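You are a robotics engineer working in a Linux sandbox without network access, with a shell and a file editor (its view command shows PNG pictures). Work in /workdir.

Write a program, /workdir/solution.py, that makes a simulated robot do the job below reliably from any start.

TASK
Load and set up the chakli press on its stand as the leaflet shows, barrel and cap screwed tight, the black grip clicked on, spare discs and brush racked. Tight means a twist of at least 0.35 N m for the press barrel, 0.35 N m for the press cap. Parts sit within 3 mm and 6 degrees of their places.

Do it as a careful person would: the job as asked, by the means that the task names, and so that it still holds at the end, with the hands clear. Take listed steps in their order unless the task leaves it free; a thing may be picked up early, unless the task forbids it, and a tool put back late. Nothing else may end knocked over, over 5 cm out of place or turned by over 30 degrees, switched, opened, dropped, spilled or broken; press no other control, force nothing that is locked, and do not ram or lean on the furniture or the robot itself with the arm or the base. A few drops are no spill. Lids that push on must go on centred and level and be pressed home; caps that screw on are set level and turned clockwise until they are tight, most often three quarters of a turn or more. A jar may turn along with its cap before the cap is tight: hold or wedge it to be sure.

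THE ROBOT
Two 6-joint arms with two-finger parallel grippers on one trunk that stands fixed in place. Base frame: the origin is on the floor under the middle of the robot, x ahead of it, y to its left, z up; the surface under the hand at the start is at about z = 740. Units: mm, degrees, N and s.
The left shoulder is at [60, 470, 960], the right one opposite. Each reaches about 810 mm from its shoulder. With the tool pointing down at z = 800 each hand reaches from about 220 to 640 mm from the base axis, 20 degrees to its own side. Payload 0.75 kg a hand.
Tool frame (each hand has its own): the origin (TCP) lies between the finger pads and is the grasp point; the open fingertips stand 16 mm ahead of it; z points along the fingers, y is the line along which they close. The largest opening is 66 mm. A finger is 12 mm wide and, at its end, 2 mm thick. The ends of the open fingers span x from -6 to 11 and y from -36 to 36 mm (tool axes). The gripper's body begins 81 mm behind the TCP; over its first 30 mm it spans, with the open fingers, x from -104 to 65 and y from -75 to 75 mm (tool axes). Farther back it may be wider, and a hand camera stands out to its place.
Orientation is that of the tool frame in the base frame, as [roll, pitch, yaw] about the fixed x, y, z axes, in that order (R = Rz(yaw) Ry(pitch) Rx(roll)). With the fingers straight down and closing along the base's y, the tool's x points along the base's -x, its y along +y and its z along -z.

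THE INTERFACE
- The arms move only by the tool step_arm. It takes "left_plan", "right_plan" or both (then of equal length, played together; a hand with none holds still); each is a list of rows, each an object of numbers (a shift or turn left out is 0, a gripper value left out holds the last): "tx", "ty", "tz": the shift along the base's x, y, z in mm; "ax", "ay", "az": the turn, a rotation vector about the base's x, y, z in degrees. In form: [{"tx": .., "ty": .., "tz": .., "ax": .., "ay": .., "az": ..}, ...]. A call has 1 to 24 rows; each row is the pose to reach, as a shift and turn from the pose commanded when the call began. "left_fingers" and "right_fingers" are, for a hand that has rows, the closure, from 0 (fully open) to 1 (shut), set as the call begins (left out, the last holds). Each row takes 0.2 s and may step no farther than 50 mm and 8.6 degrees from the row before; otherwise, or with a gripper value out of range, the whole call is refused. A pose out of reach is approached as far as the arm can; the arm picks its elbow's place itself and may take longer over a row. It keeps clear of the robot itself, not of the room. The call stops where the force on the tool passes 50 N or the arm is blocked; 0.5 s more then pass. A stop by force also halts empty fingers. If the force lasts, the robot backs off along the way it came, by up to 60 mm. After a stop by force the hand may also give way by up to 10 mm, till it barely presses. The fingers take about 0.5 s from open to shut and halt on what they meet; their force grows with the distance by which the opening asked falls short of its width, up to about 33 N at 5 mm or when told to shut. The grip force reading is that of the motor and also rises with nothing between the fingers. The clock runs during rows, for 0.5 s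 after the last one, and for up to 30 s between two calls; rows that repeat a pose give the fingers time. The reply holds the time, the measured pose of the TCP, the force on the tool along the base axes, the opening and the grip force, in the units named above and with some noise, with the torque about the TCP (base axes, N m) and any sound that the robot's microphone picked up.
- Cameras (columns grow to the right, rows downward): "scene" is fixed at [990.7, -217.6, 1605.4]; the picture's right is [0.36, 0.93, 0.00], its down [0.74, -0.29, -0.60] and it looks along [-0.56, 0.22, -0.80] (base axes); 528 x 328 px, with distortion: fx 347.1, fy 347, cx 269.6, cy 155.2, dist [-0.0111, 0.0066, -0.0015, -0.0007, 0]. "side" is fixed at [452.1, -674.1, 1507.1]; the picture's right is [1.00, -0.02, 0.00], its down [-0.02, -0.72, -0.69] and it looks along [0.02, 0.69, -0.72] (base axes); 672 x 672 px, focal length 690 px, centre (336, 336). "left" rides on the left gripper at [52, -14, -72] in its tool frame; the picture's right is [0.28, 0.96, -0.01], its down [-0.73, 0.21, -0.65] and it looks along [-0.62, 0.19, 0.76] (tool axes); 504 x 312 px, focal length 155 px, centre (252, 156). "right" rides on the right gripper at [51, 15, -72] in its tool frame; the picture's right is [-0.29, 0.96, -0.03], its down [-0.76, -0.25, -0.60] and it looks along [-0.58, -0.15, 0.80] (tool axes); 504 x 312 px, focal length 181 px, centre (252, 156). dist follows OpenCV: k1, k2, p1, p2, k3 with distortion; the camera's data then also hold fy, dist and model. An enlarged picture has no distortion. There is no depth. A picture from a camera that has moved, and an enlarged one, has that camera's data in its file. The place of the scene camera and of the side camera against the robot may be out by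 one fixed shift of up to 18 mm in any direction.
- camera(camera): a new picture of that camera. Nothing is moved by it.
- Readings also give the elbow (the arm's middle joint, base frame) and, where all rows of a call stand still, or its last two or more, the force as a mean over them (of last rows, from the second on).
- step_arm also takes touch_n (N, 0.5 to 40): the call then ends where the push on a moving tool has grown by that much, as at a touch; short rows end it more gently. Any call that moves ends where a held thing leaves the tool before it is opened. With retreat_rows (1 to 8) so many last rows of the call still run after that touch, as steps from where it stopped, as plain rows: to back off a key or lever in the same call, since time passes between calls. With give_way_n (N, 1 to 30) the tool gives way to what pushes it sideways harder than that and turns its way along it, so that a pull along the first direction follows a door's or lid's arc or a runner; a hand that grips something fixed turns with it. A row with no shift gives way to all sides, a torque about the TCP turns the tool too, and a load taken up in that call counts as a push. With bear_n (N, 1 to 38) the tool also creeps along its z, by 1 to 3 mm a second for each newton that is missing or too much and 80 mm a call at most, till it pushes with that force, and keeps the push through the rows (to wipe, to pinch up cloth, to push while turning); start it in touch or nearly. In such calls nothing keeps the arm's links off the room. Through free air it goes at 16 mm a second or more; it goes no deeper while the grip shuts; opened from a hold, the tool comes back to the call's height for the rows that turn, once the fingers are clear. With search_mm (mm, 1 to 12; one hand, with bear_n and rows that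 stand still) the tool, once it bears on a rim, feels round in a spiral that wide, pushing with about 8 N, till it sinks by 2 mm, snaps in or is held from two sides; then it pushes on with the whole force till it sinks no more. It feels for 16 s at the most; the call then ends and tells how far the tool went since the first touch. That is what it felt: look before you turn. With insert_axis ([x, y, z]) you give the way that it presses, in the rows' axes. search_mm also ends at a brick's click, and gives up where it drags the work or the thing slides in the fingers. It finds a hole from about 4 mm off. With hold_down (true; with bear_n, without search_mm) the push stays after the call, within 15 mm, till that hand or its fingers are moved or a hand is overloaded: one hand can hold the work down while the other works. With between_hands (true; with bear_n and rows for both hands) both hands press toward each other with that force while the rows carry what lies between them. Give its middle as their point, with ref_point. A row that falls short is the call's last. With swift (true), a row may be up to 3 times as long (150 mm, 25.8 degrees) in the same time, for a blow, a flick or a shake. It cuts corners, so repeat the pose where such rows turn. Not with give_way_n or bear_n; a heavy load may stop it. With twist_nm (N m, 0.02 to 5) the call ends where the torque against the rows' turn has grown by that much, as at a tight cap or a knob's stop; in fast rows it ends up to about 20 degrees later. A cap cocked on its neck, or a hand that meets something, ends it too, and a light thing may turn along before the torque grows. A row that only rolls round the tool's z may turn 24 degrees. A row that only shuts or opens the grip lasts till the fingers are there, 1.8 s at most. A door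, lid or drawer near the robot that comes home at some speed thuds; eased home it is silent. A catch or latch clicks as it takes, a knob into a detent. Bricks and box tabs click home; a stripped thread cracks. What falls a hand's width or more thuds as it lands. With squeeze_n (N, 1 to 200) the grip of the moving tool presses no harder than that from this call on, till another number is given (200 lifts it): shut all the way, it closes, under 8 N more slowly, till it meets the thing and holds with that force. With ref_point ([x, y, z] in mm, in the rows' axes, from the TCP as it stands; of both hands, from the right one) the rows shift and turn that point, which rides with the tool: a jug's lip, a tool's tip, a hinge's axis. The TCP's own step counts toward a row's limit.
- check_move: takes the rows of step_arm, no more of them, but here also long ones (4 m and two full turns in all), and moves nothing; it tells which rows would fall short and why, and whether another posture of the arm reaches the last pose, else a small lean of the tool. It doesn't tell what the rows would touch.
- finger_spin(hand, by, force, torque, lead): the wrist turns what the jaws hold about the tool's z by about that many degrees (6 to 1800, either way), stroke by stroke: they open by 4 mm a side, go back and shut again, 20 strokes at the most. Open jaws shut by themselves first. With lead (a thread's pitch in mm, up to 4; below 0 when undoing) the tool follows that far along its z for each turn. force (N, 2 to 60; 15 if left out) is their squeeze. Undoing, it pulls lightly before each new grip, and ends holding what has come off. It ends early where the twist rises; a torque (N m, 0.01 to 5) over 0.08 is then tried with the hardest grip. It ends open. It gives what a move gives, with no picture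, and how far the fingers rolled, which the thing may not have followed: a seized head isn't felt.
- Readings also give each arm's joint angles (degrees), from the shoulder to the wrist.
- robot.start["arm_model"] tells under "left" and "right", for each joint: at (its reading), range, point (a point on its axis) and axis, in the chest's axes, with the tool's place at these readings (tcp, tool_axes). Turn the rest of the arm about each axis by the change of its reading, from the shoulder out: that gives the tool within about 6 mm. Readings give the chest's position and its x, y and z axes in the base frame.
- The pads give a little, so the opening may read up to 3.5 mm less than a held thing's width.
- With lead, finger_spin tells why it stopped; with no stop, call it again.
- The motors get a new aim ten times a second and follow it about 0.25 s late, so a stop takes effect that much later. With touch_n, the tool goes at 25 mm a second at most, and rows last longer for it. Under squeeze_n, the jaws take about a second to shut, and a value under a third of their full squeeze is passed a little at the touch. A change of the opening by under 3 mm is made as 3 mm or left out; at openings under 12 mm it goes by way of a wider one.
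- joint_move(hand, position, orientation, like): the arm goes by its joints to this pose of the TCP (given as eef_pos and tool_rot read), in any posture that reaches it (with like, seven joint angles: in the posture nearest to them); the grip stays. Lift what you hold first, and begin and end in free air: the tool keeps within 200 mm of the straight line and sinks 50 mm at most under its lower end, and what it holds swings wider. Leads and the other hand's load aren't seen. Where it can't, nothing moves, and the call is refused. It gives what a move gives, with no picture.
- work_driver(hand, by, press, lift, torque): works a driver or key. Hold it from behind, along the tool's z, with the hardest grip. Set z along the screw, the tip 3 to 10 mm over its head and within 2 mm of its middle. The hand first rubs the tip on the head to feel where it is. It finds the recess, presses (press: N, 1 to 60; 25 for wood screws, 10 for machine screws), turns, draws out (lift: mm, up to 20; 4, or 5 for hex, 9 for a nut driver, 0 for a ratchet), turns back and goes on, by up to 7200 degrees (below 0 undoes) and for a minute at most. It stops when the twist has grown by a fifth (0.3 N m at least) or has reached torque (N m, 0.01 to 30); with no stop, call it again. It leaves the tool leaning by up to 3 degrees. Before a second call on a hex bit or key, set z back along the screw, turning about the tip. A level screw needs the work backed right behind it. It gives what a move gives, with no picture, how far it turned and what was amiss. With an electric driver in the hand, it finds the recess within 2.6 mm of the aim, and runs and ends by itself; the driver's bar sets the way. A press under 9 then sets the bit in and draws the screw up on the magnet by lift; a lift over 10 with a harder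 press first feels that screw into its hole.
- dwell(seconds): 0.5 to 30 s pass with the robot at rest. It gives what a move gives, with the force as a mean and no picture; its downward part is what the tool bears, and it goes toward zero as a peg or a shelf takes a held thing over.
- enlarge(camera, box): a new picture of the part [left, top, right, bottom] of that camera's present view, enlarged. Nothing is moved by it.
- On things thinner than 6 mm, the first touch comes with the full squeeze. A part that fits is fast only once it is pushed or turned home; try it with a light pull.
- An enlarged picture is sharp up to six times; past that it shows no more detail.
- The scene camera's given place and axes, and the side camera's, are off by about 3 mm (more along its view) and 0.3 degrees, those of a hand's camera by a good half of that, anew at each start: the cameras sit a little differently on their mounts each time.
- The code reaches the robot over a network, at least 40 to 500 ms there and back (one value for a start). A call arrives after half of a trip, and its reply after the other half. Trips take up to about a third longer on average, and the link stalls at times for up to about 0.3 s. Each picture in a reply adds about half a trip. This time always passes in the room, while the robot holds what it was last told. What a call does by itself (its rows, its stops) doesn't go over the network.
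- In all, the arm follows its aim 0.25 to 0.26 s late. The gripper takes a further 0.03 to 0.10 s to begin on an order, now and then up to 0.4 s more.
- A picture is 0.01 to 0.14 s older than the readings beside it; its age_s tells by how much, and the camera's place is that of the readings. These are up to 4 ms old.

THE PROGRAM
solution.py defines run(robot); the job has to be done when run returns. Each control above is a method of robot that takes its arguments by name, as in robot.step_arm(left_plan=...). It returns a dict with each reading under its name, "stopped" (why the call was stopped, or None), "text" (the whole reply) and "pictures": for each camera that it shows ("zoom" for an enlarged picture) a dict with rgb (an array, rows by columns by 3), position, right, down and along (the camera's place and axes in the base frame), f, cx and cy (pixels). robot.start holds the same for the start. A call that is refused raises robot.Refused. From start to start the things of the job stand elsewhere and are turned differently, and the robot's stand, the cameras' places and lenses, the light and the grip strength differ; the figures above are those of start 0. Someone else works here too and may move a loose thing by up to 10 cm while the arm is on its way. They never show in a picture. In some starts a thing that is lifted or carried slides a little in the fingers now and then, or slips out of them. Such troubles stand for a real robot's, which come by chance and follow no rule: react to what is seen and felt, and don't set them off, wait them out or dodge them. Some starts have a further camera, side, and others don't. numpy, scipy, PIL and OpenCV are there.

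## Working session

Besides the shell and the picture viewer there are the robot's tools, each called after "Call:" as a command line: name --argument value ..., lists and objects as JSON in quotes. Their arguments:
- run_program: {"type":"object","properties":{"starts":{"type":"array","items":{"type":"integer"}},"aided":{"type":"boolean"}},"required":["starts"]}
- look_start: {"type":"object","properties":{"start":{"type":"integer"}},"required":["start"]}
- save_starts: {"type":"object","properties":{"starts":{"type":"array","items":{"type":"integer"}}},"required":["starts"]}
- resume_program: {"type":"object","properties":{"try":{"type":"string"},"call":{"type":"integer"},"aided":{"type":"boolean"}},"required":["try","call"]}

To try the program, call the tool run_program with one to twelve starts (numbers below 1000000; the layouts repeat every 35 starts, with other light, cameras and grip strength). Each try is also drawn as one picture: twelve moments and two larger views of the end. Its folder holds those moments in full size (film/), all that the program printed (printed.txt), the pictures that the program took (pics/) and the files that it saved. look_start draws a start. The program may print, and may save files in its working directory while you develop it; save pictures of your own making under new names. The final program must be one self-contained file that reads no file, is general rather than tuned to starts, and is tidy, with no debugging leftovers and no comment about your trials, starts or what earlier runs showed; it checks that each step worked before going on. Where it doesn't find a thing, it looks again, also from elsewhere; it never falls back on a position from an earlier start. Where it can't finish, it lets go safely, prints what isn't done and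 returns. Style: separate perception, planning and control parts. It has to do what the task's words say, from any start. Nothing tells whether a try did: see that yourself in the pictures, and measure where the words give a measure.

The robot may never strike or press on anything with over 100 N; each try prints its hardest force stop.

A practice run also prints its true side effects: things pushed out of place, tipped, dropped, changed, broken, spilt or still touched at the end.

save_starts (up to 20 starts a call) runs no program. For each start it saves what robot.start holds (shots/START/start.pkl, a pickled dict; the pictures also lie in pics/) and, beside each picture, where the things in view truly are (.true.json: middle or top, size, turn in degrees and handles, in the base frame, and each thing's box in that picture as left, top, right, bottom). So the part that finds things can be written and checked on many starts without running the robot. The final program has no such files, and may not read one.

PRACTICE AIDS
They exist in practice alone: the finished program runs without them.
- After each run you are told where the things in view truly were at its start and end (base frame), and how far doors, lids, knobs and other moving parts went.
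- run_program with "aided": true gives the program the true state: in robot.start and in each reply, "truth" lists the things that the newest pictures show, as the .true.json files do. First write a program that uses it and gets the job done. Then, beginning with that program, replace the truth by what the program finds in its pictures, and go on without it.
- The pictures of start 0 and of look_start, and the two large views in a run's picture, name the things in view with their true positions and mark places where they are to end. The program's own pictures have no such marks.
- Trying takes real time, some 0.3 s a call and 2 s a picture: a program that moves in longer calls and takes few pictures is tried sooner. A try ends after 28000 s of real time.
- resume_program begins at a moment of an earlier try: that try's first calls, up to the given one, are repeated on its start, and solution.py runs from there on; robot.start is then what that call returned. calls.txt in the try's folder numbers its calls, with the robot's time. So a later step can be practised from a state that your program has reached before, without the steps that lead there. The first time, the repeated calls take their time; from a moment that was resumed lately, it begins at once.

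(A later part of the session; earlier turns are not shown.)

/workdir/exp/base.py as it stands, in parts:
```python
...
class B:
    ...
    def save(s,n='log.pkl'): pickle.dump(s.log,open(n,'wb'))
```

```bash
cd /workdir; wc -l src/*; cat src/z_job.py
```

```text
   242 src/a_head.py
   213 src/b_models.py
   268 src/c_edges.py
   101 src/d_kinematics.py
   127 src/e_calibration.py
   339 src/f_scene.py
   391 src/g_planning.py
   219 src/h_control.py
   208 src/i_looking.py
   399 src/j_skills.py
   293 src/z_job.py
  2800 total


# ============================================================================ the job

WING_LEAD = 2.0     # degrees by which the wing grip is set ahead, since the cap drags it along


@dataclass
class Step:
    """One picture of the leaflet. A place is given as a part that is already there and a point in its frame."""
    part: Part
    rims: list          # the places where the part meets a rim on its way down
    seat: tuple
    drop: float = 0.0   # how far above its seat it is let go, where the fingers cannot follow it down
    slack: float = 2.0  # how far short of its seat it may rest before it is screwed or pressed home
    snug: bool = False  # whether the bore past its rim may grip it
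    attitude: np.ndarray = field(default_factory=lambda: np.eye(4))
    done: bool = False


def leaflet_steps(scene):
    stand, middle = scene.stand, POCKET * [1, 1, 0]
    ring, star, barrel, dough, plunger, wing, cap, grip, brush = scene.parts[len(SLOTS):]
    scene.parts[:len(SLOTS)] = sorted(scene.parts[:len(SLOTS)], key=lambda disc: disc.centre[0])
    on_edge = turn(Y * 90) @ shift(-scene.parts[0].middle)
    return [*(Step(disc, [(stand, slot + Z * 22.5)], (stand, slot + Z * 9), attitude=on_edge)
              for disc, slot in zip(scene.parts, SLOTS)),
            Step(ring, [(stand, middle)], (stand, POCKET)),
            Step(star, [], (ring, Z * 5.6), drop=14.5),
            Step(barrel, [(ring, Z * RING_HEIGHT)], (ring, Z * 8), slack=6.5),
            Step(dough, [(barrel, Z * 85)], (barrel, Z * 0), drop=49.5, slack=5),
            Step(plunger, [(barrel, Z * 88)], (barrel, Z * 58.2), slack=1, snug=True),
            Step(wing, [(barrel, Z * 87.3)], (barrel, Z * 70.2), attitude=turn(Z * WING_LEAD)),
            Step(cap, [(plunger, Z * 71), (plunger, Z * 57), (barrel, Z * 88)], (barrel, Z * 76.5), slack=7),
            Step(grip, [(plunger, Z * 88)], (plunger, Z * 74), slack=3.5),
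            Step(brush, [(stand, SOCKET + Z * 18)], (stand, SOCKET), slack=4)]


class Job(Hands):
    """Works through the leaflet, checks each step and tries it again after a mishap."""

    steps = ()
    berth = None    # where the stand was put for the work
    vain_pulls = 0  # how often in a row the stand has been pulled without going along
    presses = 0     # how often the grip has been pressed
    wing_lead = WING_LEAD

    def work(self):
        self.persist(self.get_bearings)
        self.steps = leaflet_steps(self.scene)
        self.persist(self.arrange_stand)
        self.order_discs()
        sequels = {BARREL: self.screw_barrel, DOUGH: self.retighten_barrel, WING: self.check_plunger,
                   CAP: self.screw_cap, GRIP: self.click_grip}
        for step in self.steps:
            if step.part.kind is DISC and SKIP_DISCS:  # DEV
                continue  # DEV
            for arm in self.arms:
                arm.snapped = False
            self.persist(self.mount, step)
            if step.part.kind in sequels:
                self.persist(sequels[step.part.kind], step)
            step.done = True

    def persist(self, action, *arguments):
        for _ in range(6):
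            try:
                self.recover()
                return action(*arguments)
            except Mishap as mishap:
                say("MISHAP", mishap)  # DEV
                reason = str(mishap)
        raise Stuck(reason)

    def step_of(self, kind):
        return next(step for step in self.steps if step.part.kind is kind)

    def recover(self):
        """After something went wrong: empty the hands, find what has fallen or got lost, and fetch the stand back."""
        for arm in self.arms:
            part = arm.load
            if part and not self.unload(arm):
                self.find_fallen(part)
        if self.steps and self.scene.missing():
            self.find_missing()
        if self.berth is not None and length(self.scene.stand.centre - self.berth) > 20:
            self.arrange_stand()

    def unload(self, arm):
        """Let go of a part where that is safe. Tells whether it was still in the fingers."""
        if arm.load is self.scene.stand:
            self.release_stand(arm)
        elif arm.load.mounted:
            self.end_stroke(arm)
        elif holding(arm):
            self.lay_down(arm)
        else:
            self.let_go(arm)
            return False
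        return True

    def find_fallen(self, part):
        """Find a part that has left the fingers: in its seat, if it hung over that, or round about."""
        last_seen = part.centre
        step = next(step for step in self.steps if step.part is part)
        seat = self.place_of(step, step.seat)
        if length((carry(seat, part.middle) - last_seen)[:2]) < 15:
            part.pose = seat
            if self.inspect(part):
                part.mounted = self.is_in(step)
                return
        self.refind(part, last_seen)
        part.mounted = self.is_in(step)

    def place_of(self, step, place, above=0.0):
        base, point = place
        scene = self.scene
        spot = carry(base.pose, point * scene.scale) + Z * above * scene.scale
        return shift(spot) @ turn(Z * heading(scene.stand.pose[:, 0])) @ step.attitude

    def sits(self, step, slack=0.0):
        """Whether a part was last seen at its place, or no more than `slack` above it."""
        part, seat = step.part, self.place_of(step, step.seat)
        off = carry(part.pose - seat, part.middle)
        say("SITS", part.name, carry(inverse(self.scene.stand.pose), part.pose[:3, 3]) / part.scale, off, part.offset(part.pose, seat)[1])  # DEV
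        return (length(off[:2]) < (5 if part.kind.soft else 3) and -3 < off[2] < max(2.5, slack + 1)
                and part.offset(part.pose, seat)[1] < 6)

    def is_in(self, step):
        """Whether a part was last seen where it needs no lifting: at its place, or with its foot in a snug bore."""
        if not step.snug:
            return self.sits(step, step.slack)
        off = (step.part.pose - self.place_of(step, step.rims[0]))[:3, 3]
        return length(off[:2]) < 6 and off[2] < -3

    def arrange_stand(self):
        """Slide the stand to where both hands reach it well, after clearing its way; a long way in several pulls."""
        stand, planner = self.scene.stand, self.planner
        for _ in range(9):
            way, blockers = planner.stand_shift()
            say("stand shift", way, [b.name for b in blockers], planner.stand_cost(stand.pose), planner.stand_cost(shift(way) @ stand.pose))  # DEV
            move = min([Move(np.inf), *(planner.clearing(part, planner.room_for_press(way)) for part in blockers)], key=COST)
            while not blockers and length(way) > 9 and not np.isfinite((move := planner.shifting(stand, way)).cost):
                way = 0.6 * way
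            if not np.isfinite(move.cost) or self.vain_pulls > 1:
                break
            if not self.take(move):
                continue
            if blockers:
                self.put_aside(move.arm, move.stopover)
                continue
            self.vain_pulls += 1
            if self.drag_stand(move.arm, way):
                self.vain_pulls = 0
        self.berth = stand.centre

    def order_discs(self):
        """Fill the slots toward the hand that takes the discs, so that the last one can serve to pass them on."""
        discs = self.steps[:len(SLOTS)]
        shoulder = self.handier(discs[0].part.centre).chain.shoulder
        first, last = (length(self.place_of(step, step.seat)[:3, 3] - shoulder) for step in (discs[0], discs[-1]))
        if first < last:
            self.steps[:len(SLOTS)] = discs[::-1]

    def fetch(self, step):
        part = step.part
        for _ in range(8):
            move = self.planner.move(part, self.place_of(step, step.seat, step.drop))
            np.isfinite(move.cost) and say("STEP", move.part.name, move.cost, move.arm.name, move.hold.spot, move.hold.toward, move.stopover is not None and move.stopover[:3, 3], move.arm.chain.solve(move.part.pose @ move.grasp).round())  # DEV
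            if self.take(move):
                if move.stopover is None:
                    return move.arm
                self.put_aside(move.arm, move.stopover)
        raise Mishap(f"the {part.name} could not be taken")

    def see_base(self, arm, step):
        """With the part in hand, see exactly where the things are that it has to meet. Tells whether they stayed."""
        scene, hover = self.scene, arm.pose
        bases = [base for base in dict([*step.rims, step.seat]) if base.kind in (RING, BARREL)]
        lookout = self.planner.lookout(arm, [scene.stand, *bases])
        aside = length((lookout - hover)[:3, 3]) > 1
        say("  lookout", (lookout - hover)[:3, 3] @ hover[:3, :3])  # DEV
        if aside:
            self.travel(arm, lookout, 120)
        if not self.check_stand(arm):
            return False
        for base in bases:
            found = scene.refine(base, [arm.look(np.vstack(base.solids()), 6)], sigmas=(1.5, 1.5, 0.6, 0, 0, 2))
            if found.good and found.shown > 90:
                base.pose = found.pose
        if aside:
            self.travel(arm, hover, 120)
        return True

    def put_in(self, arm, step, spread):
        seat = self.place_of(step, step.seat, step.drop)
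        height = (self.place_of(step, step.rims[0]) - seat)[2, 3] if step.rims else 0
        alike = self.bring(arm, seat, height + 20 * step.snug)     # a snug part must not slide into its bore unseen
        if not self.see_base(arm, step):
            return False
        seat = self.place_of(step, step.seat, step.drop) @ alike
        if step.snug:
            return self.push_in(arm, seat @ arm.grasp, height)
        for base, point in step.rims:
            depth = 8 if base.kind is PLUNGER else 3    # the plunger gives way on the dough
            if not self.pass_rim(arm, self.place_of(step, (base, point)) @ alike, spread, depth):
                return False
        return (self.hang if step.drop else self.set_down)(arm, seat @ arm.grasp, step.slack)

    def mount(self, step):
        part, seat = step.part, self.place_of(step, step.seat)
        if part.kind is STAR and not part.mounted and length((part.centre - seat[:3, 3])[:2]) < 14:
            self.level_in(part, self.scene.part(RING))
            part.pose = seat
            self.persist(self.mount, self.step_of(RING))
        elif not part.mounted:
            arm = self.fetch(step)
            if not any(self.put_in(arm, step, spread) for spread in (0.8, 1.3, 0.8, 1.8)):
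                raise Mishap(f"the {part.name} did not go in")
            part.mounted = True
            self.let_go(arm, step.drop * part.scale)
        elif step.snug and not self.sits(step):
            self.push_on(part, seat, BY_PIN)
        if not self.inspect(part):
            self.find_fallen(part)
        part.mounted = self.is_in(step)
        if not self.sits(step, step.slack):
            raise Mishap(f"the {part.name} does not sit in its place")
        if part.kind is RING:
            self.scene.make_fast(part)

    def check_plunger(self, _):
        """The plunger has to be upright for the cap, and the wing grip may have brushed it."""
        self.mount(self.step_of(PLUNGER))

    def screw_barrel(self, step):
        self.screw(step.part, BARREL_HOME)
        if not (self.inspect(step.part) and self.sits(step)):
            raise Mishap("the barrel is tight short of its seat")
        self.scene.make_fast(step.part)

    def retighten_barrel(self, step):
        """The dough's weight settles the star disc, which eases the barrel on it."""
        self.screw(self.scene.part(BARREL), BARREL_AGAIN)
        if (off := length((step.part.pose - self.place_of(step, step.seat))[:2, 3])) > 3:
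            print(f"The dough has landed {off:.1f} mm off the barrel's middle, where the fingers cannot reach it.")

    def screw_cap(self, step):
        wing, plunger = self.scene.part(WING), self.scene.part(PLUNGER)
        self.screw(step.part, CAP_HOME)
        if not (self.inspect(step.part, wing) and self.sits(step)):
            raise Mishap("the cap is tight short of its seat")
        wing.pose = wing.settled(wing.pose, 10)
        askew = (heading(wing.pose[:, 0]) - heading(self.scene.stand.pose[:, 0]) + 90) % 180 - 90
        say("askew", askew, self.wing_lead)  # DEV
        if abs(askew) > 5:
            self.turn_back(wing, self.wing_lead - 2 * askew)
            self.wing_lead -= askew
            raise Mishap("the wing grip has turned along with the cap")
        plunger.pose = shift([*step.part.pose[:2, 3], plunger.pose[2, 3]])
        self.inspect(plunger)

    def click_grip(self, step):
        grip, cap = step.part, self.scene.part(CAP)
        if not any(arm.snapped for arm in self.arms):
            self.click_on(grip, carry(cap.pose, Z * CAP_HEIGHT * cap.scale) + Z * 3, self.presses)
            self.presses += 1
        if not (self.inspect(grip) and self.sits(step) and any(arm.snapped for arm in self.arms)):
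            raise Mishap("the black grip did not click on")

    def finish(self):
        """Leave nothing in the fingers, and the hands clear of the work."""
        for _ in range(4):
            try:
                for arm in self.arms:
                    if arm.load:
                        self.unload(arm)
                return self.park()
            except (Mishap, Stuck) as trouble:
                reason = str(trouble)
        for arm in self.arms:
            arm.set_gap(WIDEST)
        raise Stuck(reason)


def run(robot):
    job = Job(robot)
    for action in (job.work, job.finish):
        try:
            action()
        except (Mishap, Stuck) as trouble:
            undone = [step.part.name for step in job.steps if not step.done] if job.steps else ["the whole job"]
            print(f"Stopped, because {trouble}. Not done: {', '.join(undone or ['parking the hands'])}.")
```

```bash
cd /workdir; cat src/j_skills.py
```

```text
# ============================================================================ control: handling

HOVER = 16.0    # how high over its first rim a part is held to be looked at
PECKS = np.array([0 * X, 0 * X, 1.4 * X, -1.4 * X, Y, -Y])   # round a rim; widest along the camera's view
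LEAST_TWIST = 0.42      # the twist that the task asks for, with the wrist's own friction


def holding(arm):
    """Whether the fingers stand as far apart as the part that they took is wide."""
    width = arm.hold.width * arm.load.scale
    return max(0.55, width - (12 if arm.load.kind.soft else 4.5)) < arm.gap < width + 3


class Hands(Scout):
    """The skills: take, carry, put in, let go, screw, click on."""

    bearing = 1.0   # how many times harder than usual a hand has to bear down on what it tightens

    def take(self, move):
        """Close the fingers on a part. Tells whether it did, or found the part elsewhere and needs a new plan."""
        part, arm = move.part, move.arm
        if not self.approach(move):
            return False
        tool, width = part.pose @ move.grasp, move.hold.width * part.scale
        self.close_in(arm, tool, move.hold.depth + 9, abs(opening(move.hold, part.scale) - width) / 2)
        if move.hold.grounded:
            arm.line_to(shift(-Z * 1.5) @ tool, 10, force=-3 * Z)
        slide = inverse(tool) @ arm.pose
        if move.hold.inside:
            arm.widen(width)
        else:
            arm.set_gap(0, rows=4, squeeze_n=4 if part.kind.soft else 200)
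        say("  closed", part.name, "gap", arm.gap, "of", width, difference(slide, np.eye(4)))  # DEV
        arm.load, arm.hold = part, move.hold
        arm.grasp = move.grasp @ motion(difference(slide, np.eye(4)) * [1, 0, 1, 0, 1, 0])
        if not holding(arm):
            self.planner.misses.append(tool)
            raise Mishap(f"the fingers did not close on the {part.name}")
        return True

    def seize(self, move):
        """Take a part that has to be where it was last seen. Returns the arm."""
        if not self.take(move):
            raise Mishap(f"the {move.part.name} is not where it was")
        return move.arm

    def approach(self, move):
        """Bring the open hand over a part, with two looks on the way. Tells whether it lies about as planned."""
        part, arm = move.part, move.arm
        if not np.isfinite(move.cost):
            raise Stuck(f"the {part.name} cannot be reached")
        planned, gap = part.pose, opening(move.hold, part.scale)
        self.travel(arm, backed_off(arm, part.pose @ move.grasp, 80))
        if abs(arm.gap - gap) > 3:
            arm.set_gap(gap, squeeze_n=200)
        views = []
        for distance in (35, None):
            views.append(arm.look(np.vstack(part.solids()), 12))
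            if not self.see(part, views, edge_on=move.hold.flat):
                self.planner.misses.append(planned @ move.grasp)
                self.refind_stand() if part is self.scene.stand else self.refind(part)
                return False
            if (np.array(part.offset(part.pose, planned)) > 8).any():
                return False
            if distance:
                arm.line_to(backed_off(arm, part.pose @ move.grasp, distance), 80)
        return True

    def see(self, part, views, edge_on):
        """Bring a part's pose up to date from pictures. Seen edge on, it takes its height from what it stands on."""
        scene = self.scene
        if part is scene.stand:
            return self.see_stand(views[-1], 8)
        if edge_on and abs(sunk := scene.sunk(part, part.pose)) < 6:
            part.pose = shift(Z * sunk) @ part.pose
        sigmas = (3, 3, 0 if edge_on else 2.5, 3, 3, 6)
        found = scene.refine(part, views[-1:], 8, sigmas)
        if found.good and len(views) > 1 and part.offset(found.pose, part.pose)[0] < 3:
            part.pose = found.pose
            jointly = scene.refine(part, views, 0, sigmas)
            found = jointly if jointly.score > found.score - 0.055 else found
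        found.score += part.kind.ragged
        if found.good:
            part.pose = part.settled(found.pose)
        return found.good

    def close_in(self, arm, tool, above, play):
        """Bring the open fingers down round a part."""
        for _ in range(3):
            self.settle(arm, shift(Z * above) @ tool, min(2.5, 0.5 * play))
            arm.line_to(tool, 20)
            if length((arm.pose - tool)[:3, 3]) > 1.5:
                arm.line_to(tool, 10)
            if length((arm.pose - tool)[:3, 3]) < 3:
                return
        self.planner.misses.append(tool)
        raise Mishap("the fingers did not get round the part")

    @staticmethod
    def settle(arm, tool, tolerance, tries=4):
        """Come down to a pose in free air, again if the joints stick too far beside it."""
        for attempt in range(tries):
            if attempt:
                arm.line_to(shift(Z * 5) @ tool, 30, rest=0)
            arm.line_to(tool, 15 if attempt else 40)
            say("   settle", difference(arm.pose, tool))  # DEV
            if length((arm.pose - tool)[:2, 3]) < tolerance:
                break

    def check_load(self, arm):
        """See how the part sits in the fingers. Returns by how many mm it has slid."""
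        part, tool = arm.load, arm.pose
        if not holding(arm):
            raise Mishap(f"the {part.name} has slipped out")
        before = part.pose = tool @ inverse(arm.grasp)
        width = arm.hold.width * part.scale
        squash = min(1, (arm.gap + 1) / width) if part.kind.soft else 1
        if arm.gap < squash * width - 3:
            arm.grasp = shift(Z * (part.shape.corners[:, 2].max() - 8 - carry(arm.grasp, Z * TIP)[2])) @ arm.grasp
            raise Mishap(f"the {part.name} has slid down to its thin end")
        wobble = 0 if arm.hold.flat or part.kind.soft else 1.5
        found = match_held(part, arm.look(np.vstack(part.solids()), 10), tool, squash, wobble)
        say("  held", part.name, found.score, int(found.shown), arm.gap, carry(found.pose - part.pose, part.middle) @ arm.pose[:3, :3], difference(found.pose, part.pose)[3:] @ arm.pose[:3, :3])  # DEV
        if found.score + part.kind.ragged < 0.4:
            raise Mishap(f"the {part.name} is not in the fingers as it was taken")
        if found.good:
            part.pose, arm.grasp = found.pose, inverse(found.pose) @ tool
        return np.linalg.norm(carry(part.pose - before, part.shape.corners), axis=1).max()

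    def bring(self, arm, goal, height):
        """Carry the held part over a pose. Returns the turn, of those that leave it the same, that it has there."""
        for _ in range(3):
            alike = self.planner.best_alike(arm, goal)
            if alike is None:
                raise Mishap(f"the {arm.load.name} cannot be set down as it is held")
            self.travel(arm, arm.chain.within_reach(shift(Z * (height + HOVER)) @ goal @ alike @ arm.grasp, 20), 120)
            if self.check_load(arm) < 5:
                break
        return alike

    def pass_rim(self, arm, place, spread, depth):
        """Lower the held part `depth` mm past a rim that it meets within `spread` mm of this place, if it goes in."""
        for aside in carry(turn(Z * heading((place @ arm.grasp)[:, 0])), spread * PECKS):
            tool = place @ arm.grasp
            aim = shift(aside) @ tool
            self.settle(arm, shift(Z * 4) @ aim, 1.2, 2)
            for deep in range(3, depth + 7, 3):
                arm.line_to(shift(-Z * deep) @ aim, 12, learn=False)
                sunk = (tool - arm.pose)[2, 3]
                say("   rim", 0, deep, difference(arm.pose, tool)[:3] @ self.scene.stand.pose[:3, :3], difference(arm.pose, tool)[3:])  # DEV
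                if sunk > depth:
                    return True
                if deep - sunk > 3:
                    break
            arm.line_to(shift(Z * 9) @ aim, 30)
            if self.check_load(arm) > 8:
                break
        return False

    @staticmethod
    def set_down(arm, tool, slack):
        """Lower the held part till it rests, pushing if that is over `slack` mm short. Tells whether it came near."""
        for push in (2, 5, 8):
            arm.line_to(shift(-Z * 1.5) @ tool, 30, force=-push * Z)
            say("   down", push, difference(arm.pose, tool))  # DEV
            if (arm.pose - tool)[2, 3] < slack:
                return True
        return (arm.pose - tool)[2, 3] < slack + 5

    @staticmethod
    def push_home(arm, tool):
        """Push the held part down a bore that grips it, with little more force than that takes."""
        push = 0
        for _ in range(30):
            short = (arm.pose - tool)[2, 3]
            if short < 0.8 or push > 28:
                break
            aim = max(short - 6, 0)
            arm.line_to(shift(Z * aim) @ tool, 20, force=-push * Z)
            say("   push", push, arm.force[2], difference(arm.pose, tool))  # DEV
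            push += np.clip(0.6 * ((arm.pose - tool)[2, 3] - aim), -1, 3)

    def push_in(self, arm, tool, depth):
        """Push the held part so deep into a bore that may grip it. Tells whether it entered."""
        self.settle(arm, shift(Z * (depth + 3)) @ tool, 0.8)
        arm.load.mounted = True
        self.push_home(arm, tool)
        arm.load.mounted = (arm.pose - tool)[2, 3] < depth - 4
        return arm.load.mounted

    def push_on(self, part, seat, holds):
        """Set a part upright and home that is in its bore already, where lifting it would take the press along."""
        move, _ = self.planner.stroke(part, holds)
        arm = self.seize(move)
        tool = min(seat @ part.symmetries @ arm.grasp, key=lambda tool: length(difference(tool, arm.pose)[3:]))
        arm.line_to(shift(Z * max((arm.pose - tool)[2, 3], 0)) @ tool, 15, learn=False)
        self.push_home(arm, tool)
        self.let_go(arm)

    def hang(self, arm, tool, slack):
        """Hold a part still at a pose, or as much higher as the fingers need to open. Tells whether it got there."""
        fingers = carry(tool, hand_points(round(arm.gap), arm.side))
        room = 3.5 if arm.load.kind.soft else 1.2
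        tool = shift(Z * max(0, Relief(self.scene, arm.load).overlap(fingers, 0) + room)) @ tool
        self.settle(arm, tool, 0.7, 10)
        if (arm.pose - tool)[2, 3] < -0.5:
            arm.line_to(shift(Z * 0.5) @ tool, 10)
        return (arm.pose - tool)[2, 3] < slack

    def let_go(self, arm, drop=0.0):
        """Open the fingers, little by little if the part has a drop to fall, and draw back to where the hand sees it."""
        part, tool = arm.load, arm.pose
        part.pose, arm.load = shift(-Z * drop) @ tool @ inverse(arm.grasp), None
        if not drop:
            arm.exert(tool)
        else:
            arm.widen(arm.hold.width * part.scale + 1)
            if part.kind.soft:
                arm.line_to(shift(Z * 10) @ tool, 30)
        arm.set_gap(opening(arm.hold, part.scale), rows=3)
        arm.line_to(arm.chain.within_reach(shift(Z * 25) @ tool, 20), 40)
        self.travel(arm, backed_off(arm, tool, 85), 100)

    def level_in(self, disc, ring):
        """Free a disc that has caught on the ring's top: the socket bears it while the ring slides from under it."""
        stand, overhang = self.scene.stand, unit((disc.centre - ring.centre) * [1, 1, 0])
        way = carry(stand.pose, (SOCKET + Z * 7) * stand.scale) - ring.pose[:3, 3]
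        arm = self.seize(self.planner.shifting(ring, way))
        home, ring.mounted = arm.pose, False
        before, after = way - 3 * overhang, way + 7 * overhang
        for stage in (Z * 40, before + Z * 26, before, after, after + Z * 26, Z * 40):
            arm.line_to(shift(stage) @ home, 25)
        if not (self.pass_rim(arm, shift(Z * 7) @ ring.pose, 1, 3) and self.set_down(arm, home, 2)):
            raise Mishap(f"the {ring.name} did not go back in")
        ring.mounted = True
        self.let_go(arm)

    def put_aside(self, arm, place):
        alike = self.bring(arm, place, 14 * (arm.load.kind is DISC))
        self.set_down(arm, place @ alike @ arm.grasp, 4)
        self.let_go(arm)

    def lay_down(self, arm):
        """Put what a hand holds on a free place, going by feel."""
        arm.load.pose = arm.pose @ inverse(arm.grasp)
        place = self.planner.resting_place(arm)
        if place is not None:
            tool = place @ self.planner.best_alike(arm, place) @ arm.grasp
            self.travel(arm, arm.chain.within_reach(shift(Z * 25) @ tool, 20), 120)
            self.set_down(arm, tool, 4)
        self.let_go(arm)

    def end_stroke(self, arm):
        part, seated = arm.load, arm.load.pose
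        self.let_go(arm)
        part.pose = seated
        self.check_stand(arm)

    def screw(self, part, tightening):
        """Turn a part down its thread, stroke by stroke, until it has borne the twist long enough."""
        beats = tightening.beats
        for _ in range(20):
            part.pose = part.settled(part.pose)
            move, angle = self.planner.stroke(part, tightening.holds)
            arm = self.seize(move)
            begun = arm.q[5]  # DEV
            if self.spin(arm, angle):
                beats = self.tighten(arm, tightening, beats)
            say("  stroke", part.name, arm.name, angle, begun - arm.q[5], beats)  # DEV
            self.end_stroke(arm)
            if beats <= 0:
                return
        raise Stuck(f"the {part.name} does not get tight")

    @staticmethod
    def spin(arm, angle):
        """Turn the held part clockwise down its thread, bearing on the stand. Tells whether the twist has risen."""
        start = arm.pose
        axis = (start @ inverse(arm.grasp))[:3, 3]
        arm.exert(start, 5)
        path = [shift(-Z * LEAD * a / 360) @ turn(-Z * a, axis) @ start for a in np.linspace(0, angle, 60)[1:]]
        reply = arm.follow(arm.chain.solve(np.array(path)), 34, force=-7 * Z, twist_nm=0.2)
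        return bool(reply["stopped"]) or arm.torque[2] > 0.2

    def tighten(self, arm, tightening, beats):
        """Keep up the twist on the held part for some beats, or till it turns on or slips far. Returns those left.

        A beat counts the less, the weaker the twist was. Where the pads or the stand slip, the hand bears down harder.
        """
        start, turned = arm.pose, 0
        axis = (start @ inverse(arm.grasp))[:3, 3]
        asked = wanted = tightening.twist
        for _ in range(3 * tightening.beats + 10):
            here = shift(Z * (arm.pose - start)[2, 3]) @ turn(-Z * turned, axis) @ start
            arm.exert(here, self.bearing * tightening.push, asked)
            before, turned = turned, difference(start, arm.pose)[5]
            if turned > max(before + 2.2, 10) and arm.torque[2] > LEAST_TWIST:
                self.bearing = min(self.bearing + 0.35, 1.7)
            beats -= np.interp(arm.torque[2], [LEAST_TWIST, 0.82 * wanted], [0, 1])
            asked = min(asked + np.clip(0.5 * (wanted - arm.torque[2]), -0.3, 0.07), 1.3 * wanted)
            say("   twist", turned, arm.torque[2], arm.force[2], (arm.pose - start)[2, 3])  # DEV
            if beats <= 0 or turned > 32:
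                break
        return beats

    def turn_back(self, wing, angle):
        """Wrench the wing grip anticlockwise, which eases the cap on it, and leave it turned by an angle."""
        arm = self.seize(self.planner.easiest(wing, BY_WINGS_RING))
        start = arm.pose
        for turned in (max(angle, 16), angle):
            arm.line_to(turn(Z * turned, wing.centre) @ start, 12, force=-7 * Z)
        self.let_go(arm)
        self.check_stand(arm)

    def click_on(self, grip, rod, tries):
        """Press the grip home while the other hand pinches the rod, which spares the dough.

        Once that was tried in vain, the pinch is canted so that the rod also binds in the cap,
        and made nearer to the fingertips, which leaves the grip a longer way down to them.
        """
        cost, holder, pinch, presser, press = self.planner.brace(rod, carry(grip.pose, Z * GRIP_HEIGHT * grip.scale))
        say("brace", cost, holder.name, holder.chain.solve(pinch).round(), pinch[:3, 2], presser.chain.solve(press).round())  # DEV
        if not np.isfinite(cost):
            raise Stuck("the press cannot be reached with both hands")
        holder.set_gap(WIDEST, squeeze_n=200)
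        presser.set_gap(0, squeeze_n=200)
        self.travel(holder, pinch @ shift(-Z * 60))
        try:
            self.pinch(holder, pinch @ shift(-Z * min(2 * tries ** 0.6, 4.5)), ROD_WIDTH * grip.scale)
            pinched, self.active = holder.pose, None
            self.travel(presser, presser.chain.within_reach(shift(Z * 25) @ press, 20), 120)
            if tries:
                holder.roll(-7 * np.sign(holder.q[5]))
            self.press(presser, shift(0.6 * (holder.pose @ inverse(pinched) @ press - press)[:3, 3]) @ press)
            holder.line_to(shift(Z) @ pinched, 15, force=2 * Z)
            say("  lifted", difference(holder.pose, pinched))  # DEV
        finally:
            if self.active is presser:
                self.park()
            self.active = holder
            holder.set_gap(WIDEST, rows=3)
            holder.line_to(pinch @ shift(-Z * 60), 60)

    @staticmethod
    def pinch(arm, tool, width):
        """Reach level for an upright rod and close on it, a little higher or lower if the fingers meet something."""
        for higher in (0, 2, -2, 4):
            for _ in range(4):
                arm.line_to(shift(Z * (higher + 4)) @ tool @ shift(-Z * 6), 50, rest=0)
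                arm.line_to(shift(Z * higher) @ tool, 15)
                say("   pinch", difference(arm.pose, tool)[:3] @ tool[:3, :3])  # DEV
                if length((arm.pose - tool)[:3, 3] - Z * higher) < 1.5:
                    break
            arm.set_gap(0, rows=4)
            say("   pinched", arm.gap, difference(arm.pose, tool)[:3] @ tool[:3, :3])  # DEV
            if abs(arm.gap + 1 - width) < 3:
                return
            arm.set_gap(WIDEST, rows=3)
        raise Mishap("the fingers did not close on the plunger's rod")

    def press(self, arm, tool):
        """Push down with the shut fingers, harder and harder until there is a snap."""
        self.settle(arm, shift(Z * 5) @ tool, 1.5)
        arm.line_to(tool, 15, force=-2 * Z)
        for push in range(4, 47, 3):
            if arm.snapped or arm.force[2] > 37 or (tool - arm.pose)[2, 3] > 11:
                break
            arm.exert(shift(Z * (arm.pose - tool)[2, 3]) @ tool, push)
            say("   press", push, arm.force[2], difference(arm.pose, tool)[:3])  # DEV
        arm.exert(arm.pose)
        arm.line_to(arm.chain.within_reach(shift(Z * 25) @ tool, 20), 40)

    def drag_stand(self, arm, way):
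        """Slide the stand in short steps, pulling the harder the more it lags. Tells whether it went along.

        The hand bears down only as much as keeps the fingers from riding up out of the pocket.
        """
        start, pull, gone = arm.pose, 11 * unit(way), 0
        outward = unit((start[:3, 3] - arm.chain.shoulder) * [1, 1, 0])
        for _ in range(int(length(way) / 10) + 7):
            aim = shift(unit(way) * min(gone + 12, length(way))) @ start
            push = 2 + 0.45 * abs(pull @ outward) + max((arm.pose - start)[2, 3], 0)
            arm.line_to(aim, 40, force=pull - push * Z)
            lag, gone = (aim - arm.pose)[:3, 3], (arm.pose - start)[:3, 3] @ unit(way)
            pull += 0.18 * lag * [1, 1, 0]
            say("  dragged", lag, pull, arm.gap, arm.force)  # DEV
            if lag[2] < -3.5 or length(pull) > 25 or gone > length(way) - 4:
                break
        self.release_stand(arm)
        return gone > 5

    def release_stand(self, arm):
        stand, before = self.scene.stand, self.scene.stand.pose
        self.let_go(arm)
        after, stand.pose = stand.pose, before
        self.scene.move_stand(shift([*after[:2, 3], before[2, 3]]) @ turn(Z * heading(after[:, 0])))
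        self.refind_stand()
```

```bash
cd /workdir; cat src/i_looking.py
```

```text
# ============================================================================ control: moving and looking

class Scout:
    """Moves the hands through free air and keeps the scene up to date with their cameras."""

    def __init__(self, robot):
        self.arms = [Arm(robot, name) for name in ("left", "right")]
        self.scene = self.planner = self.active = None

    def travel(self, arm, goal, speed=200):
        """Bring a tool to a pose, with the other arm out of the way."""
        if self.active is not arm:
            self.park()
            arm.jump(arm.chain.solve(parking(arm)))     # a stop of either arm resets the commands of both
            self.active = arm
        path = np.linspace(arm.q, arm.chain.solve(goal), 20)
        if self.planner:
            rise, path = self.planner.route(arm, goal)
            if len(rise) > 1:
                arm.follow(rise, speed, rest=0)     # in a call of its own, or the soft joints would cut the corner
        arm.follow(path, speed)
        if not arm.command_known or length((arm.pose - goal)[:3, 3]) > 9:
            say("resync", arm.command_known, difference(arm.pose, goal))  # DEV
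            arm.jump(path[-1])

    def park(self):
        if self.active:
            arm = self.active
            self.travel(arm, parking(arm))
            if arm.load:
                arm.load.pose = arm.pose @ inverse(arm.grasp)
            self.active = None

    def view_from(self, arm, pose, points=None, margin=0):
        self.travel(arm, pose)
        return arm.look(points, margin)

    def get_bearings(self):
        """Calibrate both arms on the stand, then find everything else."""
        for arm in self.arms:
            arm.jump(arm.chain.solve(parking(arm)))
        for _ in range(3):
            calibration = Calibration(self.arms)
            if all(self.calibrate(arm, calibration) for arm in self.arms):
                break
        else:
            raise Stuck("the stand was not found")
        note("cal", calibration.stand, calibration.scale, {a.name: (a.offsets, a.mount) for a in self.arms})  # DEV
        views = self.survey()
        self.scene = Scene(calibration.stand, calibration.scale)
        self.scene.chart(views)
        self.planner = Planner(self.scene, self.arms)
        note("survey", None)  # DEV
        if not self.recognise(views, anyhow=False):
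            self.find_missing()
        self.scene.note_holders()
        note("scene", self.scene.boards, self.scene.edge, [p.pose for p in self.scene.parts])  # DEV

    def calibrate(self, arm, calibration):
        def add_view(point, distance, yaw, lean, margin):
            pose = viewpoint(arm, point, distance, yaw, lean)
            if pose is not None:
                calibration.add_stand(arm, self.view_from(arm, pose, point, margin))

        self.travel(arm, shift([480, arm.side * 400, 930]) @ DOWN)
        views = []
        for gap in (20, WIDEST):
            arm.set_gap(gap)
            views.append(arm.look(arm.pose[:3, 3], gap / 2 + 14))
        calibration.add_fingers(arm, views)
        for y, yaw in ((0, 40), (120, 0), (-120, 70)):
            if calibration.stand is None:
                add_view(np.array([460, y, TABLE_ROUGHLY]), 380, yaw * arm.side, 0, 190)
        if calibration.stand is None:
            return False
        for station in ((400, 0, 40), (260, 0, 0), (240, 80, 0), (240, 155, 0), (230, 0, 30), (240, -80, 0), (240, -155, 0)):
            add_view(calibration.stand[:3, 3], *station, 115)
        return calibration.review(arm)

    def survey(self, yaw=0):
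        """Pictures of the whole table from above."""
        views = []
        for arm in sorted(self.arms, key=lambda arm: arm is not self.active):
            for y, rows in ((140, (280, 400, 520, 640)), (420, (640, 520, 400, 280))):
                for x in rows:
                    spot = np.array([x, y * arm.side, TABLE_ROUGHLY + 20])
                    pose = viewpoint(arm, spot, 360, yaw - heading(spot - arm.chain.shoulder))
                    if pose is not None:
                        views.append(self.view_from(arm, pose, spot, 135))
        return views

    def handier(self, point, bonus=0):
        """The empty hand that is nearer to a point, with a bonus (mm) for the one that is at work."""
        return min((arm for arm in self.arms if not arm.load),
                   key=lambda arm: length(point - arm.chain.shoulder) - bonus * (arm is self.active))

    def inspect(self, *parts):
        """See the stand, and parts on it from two sides or four. Tells whether they all show about where they should."""
        for afresh in (False, True):
            options = [(*self.planner.vantages(arm, parts[0], afresh), arm) for arm in self.arms]
            _, poses, arm = min(options, key=lambda option: option[0] - 12 * ((option[2] is self.active) != afresh))
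            views = []
            for pose in poses:
                self.travel(arm, pose)
                if not views and not self.check_stand(arm):
                    raise Mishap("the stand has moved")
                views.append([arm.look(np.vstack(part.solids()), 8) for part in parts])
            finds = [self.scene.refine(part, own, tips=(5, 10, 22)) for part, own in zip(parts, zip(*views))]
            if finds and all(found.good for found in finds):
                for part, found in zip(parts, finds):
                    part.pose = found.pose
                return True
        return False

    def views_of(self, point, distance, stations, margin):
        """Pictures of a point from several (yaw, lean)."""
        arm = self.handier(point, 120)
        poses = [viewpoint(arm, point, distance, *station) for station in stations]
        return [self.view_from(arm, pose, point, margin) for pose in poses if pose is not None]

    def recognise(self, views, anyhow, **area):
        """Find missing parts in pictures, and in the close ones of doubtful finds. Tells whether none is missing now."""
        scene = self.scene
        for leeway in range(2 + anyhow):
            offers = scene.offers(views, leeway, **area)
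            for _ in range(3):
                doubtful = [part for part, found in scene.adopt(offers) if anyhow or found.evidence < 9]
                close = [view for part in sorted(doubtful, key=lambda part: part.centre[1])
                         for view in self.confirm(part, anyhow)]
                if close:
                    offers += scene.offers(close, 0, **area)
        return not scene.missing()

    def confirm(self, part, anyhow):
        """Take close pictures of a part that was found from afar; if it does not show in them, it is missing again.

        Any thin line looks like a disc seen edge on, so only those pictures of a disc count that show its face.
        """
        scene, disc = self.scene, part.kind is DISC
        close = self.views_of(part.centre, 220, [(0, 0, 28), (0, 0, -28), (70, 25)] if disc else [(0, 0), (70, 25)], 60)
        if anyhow:
            scene.reconsider(part, close)
        views = [view for view in close if not disc or abs(unit(view.pose[:3, 3] - part.centre) @ part.pose[:3, 2]) > 0.25]
        found = scene.refine(part, views, 8) if views else Match(part.pose)
        found.score += part.kind.ragged
        shows = found.evidence > 1.7 and found.shown > 90 * len(views) and scene.plausible(part, found)
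        part.pose = part.settled(found.pose) if shows else None
        return close

    def find_missing(self, fell_at=None):
        """Search for the parts whose place is not known: where they fell or their fellows are, then all over."""
        scene, fell = self.scene, fell_at is not None
        hints = [fell_at] if fell else [part.centre for part in scene.known() if part.kind is scene.missing()[0].kind]
        if hints:
            x, y, _ = np.median(hints, axis=0)
            views = [view for step in ((-70, 0), (0, 70), (70, 0), (0, -70)) for view in
                     self.views_of(np.array([x + step[0], y + step[1], scene.table + 20]), 330, [(0, 0)], 130)]
            if self.recognise(views, anyhow=fell, area=(x - 160, x + 160, y - 160, y + 160)):
                return
        for yaw, anyhow in ((40, fell), (-40, fell), (80, True)):
            if self.recognise(self.survey(yaw), anyhow):
                return
        raise Stuck("not found: " + ", ".join(part.name for part in scene.missing()))

    def refind(self, part, near=None):
        near = part.centre if near is None else near
        part.pose, part.mounted = None, False
        self.find_missing(near)

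    def see_stand(self, view, reach):
        """Bring the stand's pose up to date from a picture. Tells whether it showed there."""
        scene = self.scene
        blockers = [(part.shape, part.pose) for part in scene.neighbours(scene.stand)]
        pose, fit = fit_in_view(view, scene.stand.shape, scene.stand.pose, [reach, reach, 1.5, 0, 0, reach / 2],
                                reach, blockers)
        show("stand", [Contour(view, scene.stand.shape, inverse(view.pose) @ pose, [(s, inverse(view.pose) @ p, .8) for s, p in blockers])], f"{fit.score:.2f}")  # DEV
        say("  see stand", fit.score, fit.counts, fit.unknowns[[0, 1, 2, 5]])  # DEV
        if fit.score < 0.5 or fit.counts[0] < 50:
            return False
        scene.move_stand(pose)
        return True

    def check_stand(self, arm):
        """See the stand from where a hand is, else from farther off. Tells whether it is about where it was."""
        stand, before, here = self.scene.stand, self.scene.stand.pose, arm.pose
        seen = self.see_stand(arm.look(np.vstack(stand.solids())), 8)
        if not seen:
            self.refind_stand()
        stayed = stand.offset(stand.pose, before)[0] < 10
        if stayed and not seen:
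            self.travel(arm, here, 120)
        return stayed

    def refind_stand(self):
        """Find the stand from afar. Its outline is the same both ways round, so it is taken to have turned the least."""
        scene, before = self.scene, self.scene.stand.pose
        for station in ((0, 0), (70, 10), (-70, 10)):
            for view in self.views_of(before[:3, 3], 380, [station], 190):
                if self.see_stand(view, 25):
                    return
                change = inverse(before) @ spot_stand(view, scene.stand.shape)[0]
                scene.move_stand(before @ shift([*change[:2, 3], 0]) @ turn(Z * ((heading(change[:, 0]) + 90) % 180 - 90)))
                if self.see_stand(view, 25):
                    return
                scene.move_stand(before)
        raise Stuck("the stand was not found")
```

View /workdir/runs/060_start264/film.png

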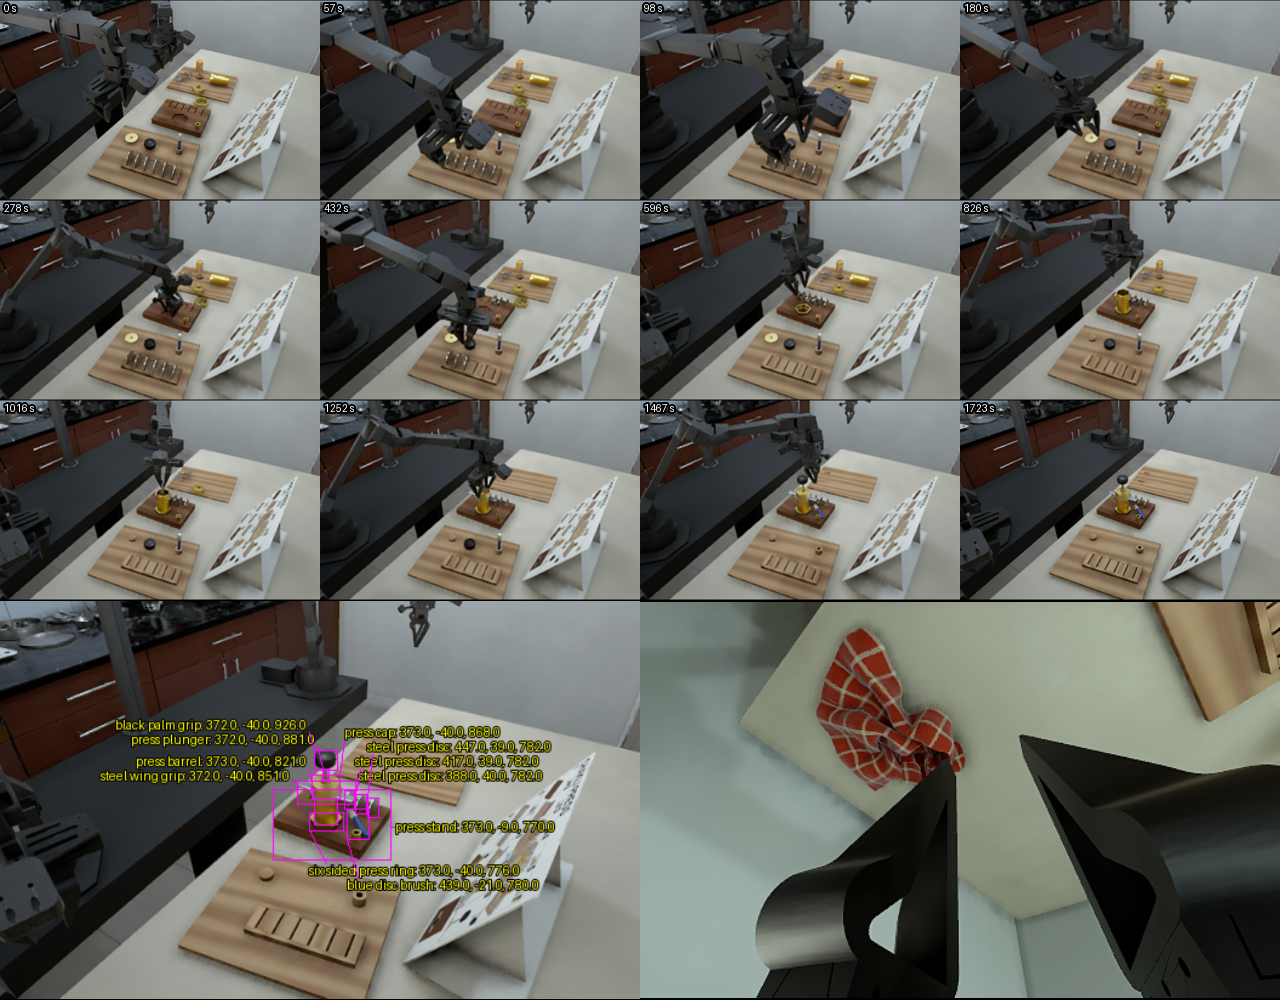

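```bash
cd /workdir; awk '$2>1330 && $2<1520' runs/060_start264/calls.txt | tr '\n' ';' | sed 's/ s step_arm//g'; echo; ls runs/060_start264/pics | grep png | tail -90 | tr '\n' ' '
```

```text
785 1330.4;786 1332.0;787 1336.4;788 1337.1 s joint_move;789 1341.5;790 1343.7;791 1345.7;792 1347.4;793 1348.2 s joint_move;794 1351.8;795 1355.2;796 1356.9;797 1358.7;798 1359.7;799 1360.7;800 1361.6;801 1362.6;802 1363.6;803 1364.7;804 1366.7;805 1367.9;806 1372.3;807 1373.8;808 1376.2;809 1377.7;810 1382.6;811 1382.7 s enlarge;812 1382.9 s enlarge;813 1386.7;814 1386.8 s enlarge;815 1391.8;816 1392.6 s joint_move;817 1398.0;818 1399.1;819 1399.2 s enlarge;820 1401.0;821 1401.1 s enlarge;822 1403.0;823 1405.1;824 1406.7;825 1408.1;826 1412.1;827 1415.6;828 1415.7 s enlarge;829 1415.9 s enlarge;830 1417.6;831 1419.4;832 1420.9;833 1421.0 s enlarge;834 1422.5;835 1424.5;836 1426.0;837 1426.1 s enlarge;838 1427.6;839 1429.6;840 1431.1;841 1431.2 s enlarge;842 1432.7;843 1434.7;844 1436.2;845 1438.0;846 1439.0;847 1440.4;848 1442.3;849 1443.3;850 1445.1;851 1448.5;852 1451.7;853 1451.8 s enlarge;854 1451.9 s enlarge;855 1456.7;856 1456.8 s enlarge;857 1462.0;858 1462.1 s enlarge;859 1462.3 s enlarge;860 1467.1;861 1467.2 s enlarge;862 1472.2;863 1472.3 s enlarge;864 1472.4 s enlarge;865 1477.2;866 1477.3 s enlarge;867 1482.3;868 1482.4 s enlarge;869 1482.6 s enlarge;870 1487.4;871 1487.5 s enlarge;872 1491.6;873 1494.6;874 1494.7 s enlarge;875 1496.3;876 1496.3 s enlarge;877 1498.2;878 1498.2 s enlarge;879 1499.8;880 1499.9 s enlarge;881 1505.2;882 1505.9 s joint_move;883 1509.9;884 1510.0 s enlarge;885 1513.4;886 1513.5 s enlarge;
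678_zoom.png 679_zoom.png 680_zoom.png 692_zoom.png 693_zoom.png 695_zoom.png 697_zoom.png 698_zoom.png 700_zoom.png 702_zoom.png 704_zoom.png 711_zoom.png 712_zoom.png 713_zoom.png 729_zoom.png 730_zoom.png 733_zoom.png 738_zoom.png 740_zoom.png 752_zoom.png 755_zoom.png 757_zoom.png 770_zoom.png 773_zoom.png 775_zoom.png 801_zoom.png 803_zoom.png 805_zoom.png 807_zoom.png 808_zoom.png 810_zoom.png 811_zoom.png 813_zoom.png 814_zoom.png 816_zoom.png 818_zoom.png 820_zoom.png 826_zoom.png 827_zoom.png 840_zoom.png 841_zoom.png 843_zoom.png 870_zoom.png 871_zoom.png 873_zoom.png 879_zoom.png 881_zoom.png 888_zoom.png 889_zoom.png 893_zoom.png 897_zoom.png 901_zoom.png 913_zoom.png 914_zoom.png 916_zoom.png 918_zoom.png 919_zoom.png 922_zoom.png 924_zoom.png 925_zoom.png 927_zoom.png 929_zoom.png 930_zoom.png 932_zoom.png 935_zoom.png 937_zoom.png 939_zoom.png 941_zoom.png 945_zoom.png 947_zoom.png 949_zoom.png 951_zoom.png 953_zoom.png 955_zoom.png 957_zoom.png 959_zoom.png 961_zoom.png 963_zoom.png 968_zoom.png 970_zoom.png 972_zoom.png 974_zoom.png 976_zoom.png 978_zoom.png 980_zoom.png 982_zoom.png 984_zoom.png 986_zoom.png 989_zoom.png 991_zoom.png 
```

```bash
cd /workdir; python - <<'E'
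import os,re
from PIL import Image, ImageDraw
d='runs/060_start264/'
pics=sorted([f for f in os.listdir(d+'pics') if f.endswith('zoom.png')],key=lambda f:int(f.split('_')[0]))
calls=[l.split() for l in open(d+'calls.txt') if 'enlarge' in l]
print(len(pics),len(calls))
m={int(c[0]):p for c,p in zip(calls[::-1],pics[::-1])}
want=[819,821,828,829,833,837,841,853,854]
W=Image.new('RGB',(1500,1200))
for i,c in enumerate(want):
    im=Image.open(d+'pics/'+m[c]); im.thumbnail((500,400)); ImageDraw.Draw(im).text((3,3),str(c),fill=(255,255,0)); W.paste(im,(500*(i%3),400*(i//3)))
W.save('v/a.jpg',quality=88)
print([m[c] for c in want])
E
```

```text
279 279
['879_zoom.png', '881_zoom.png', '888_zoom.png', '889_zoom.png', '893_zoom.png', '897_zoom.png', '901_zoom.png', '913_zoom.png', '914_zoom.png']
```

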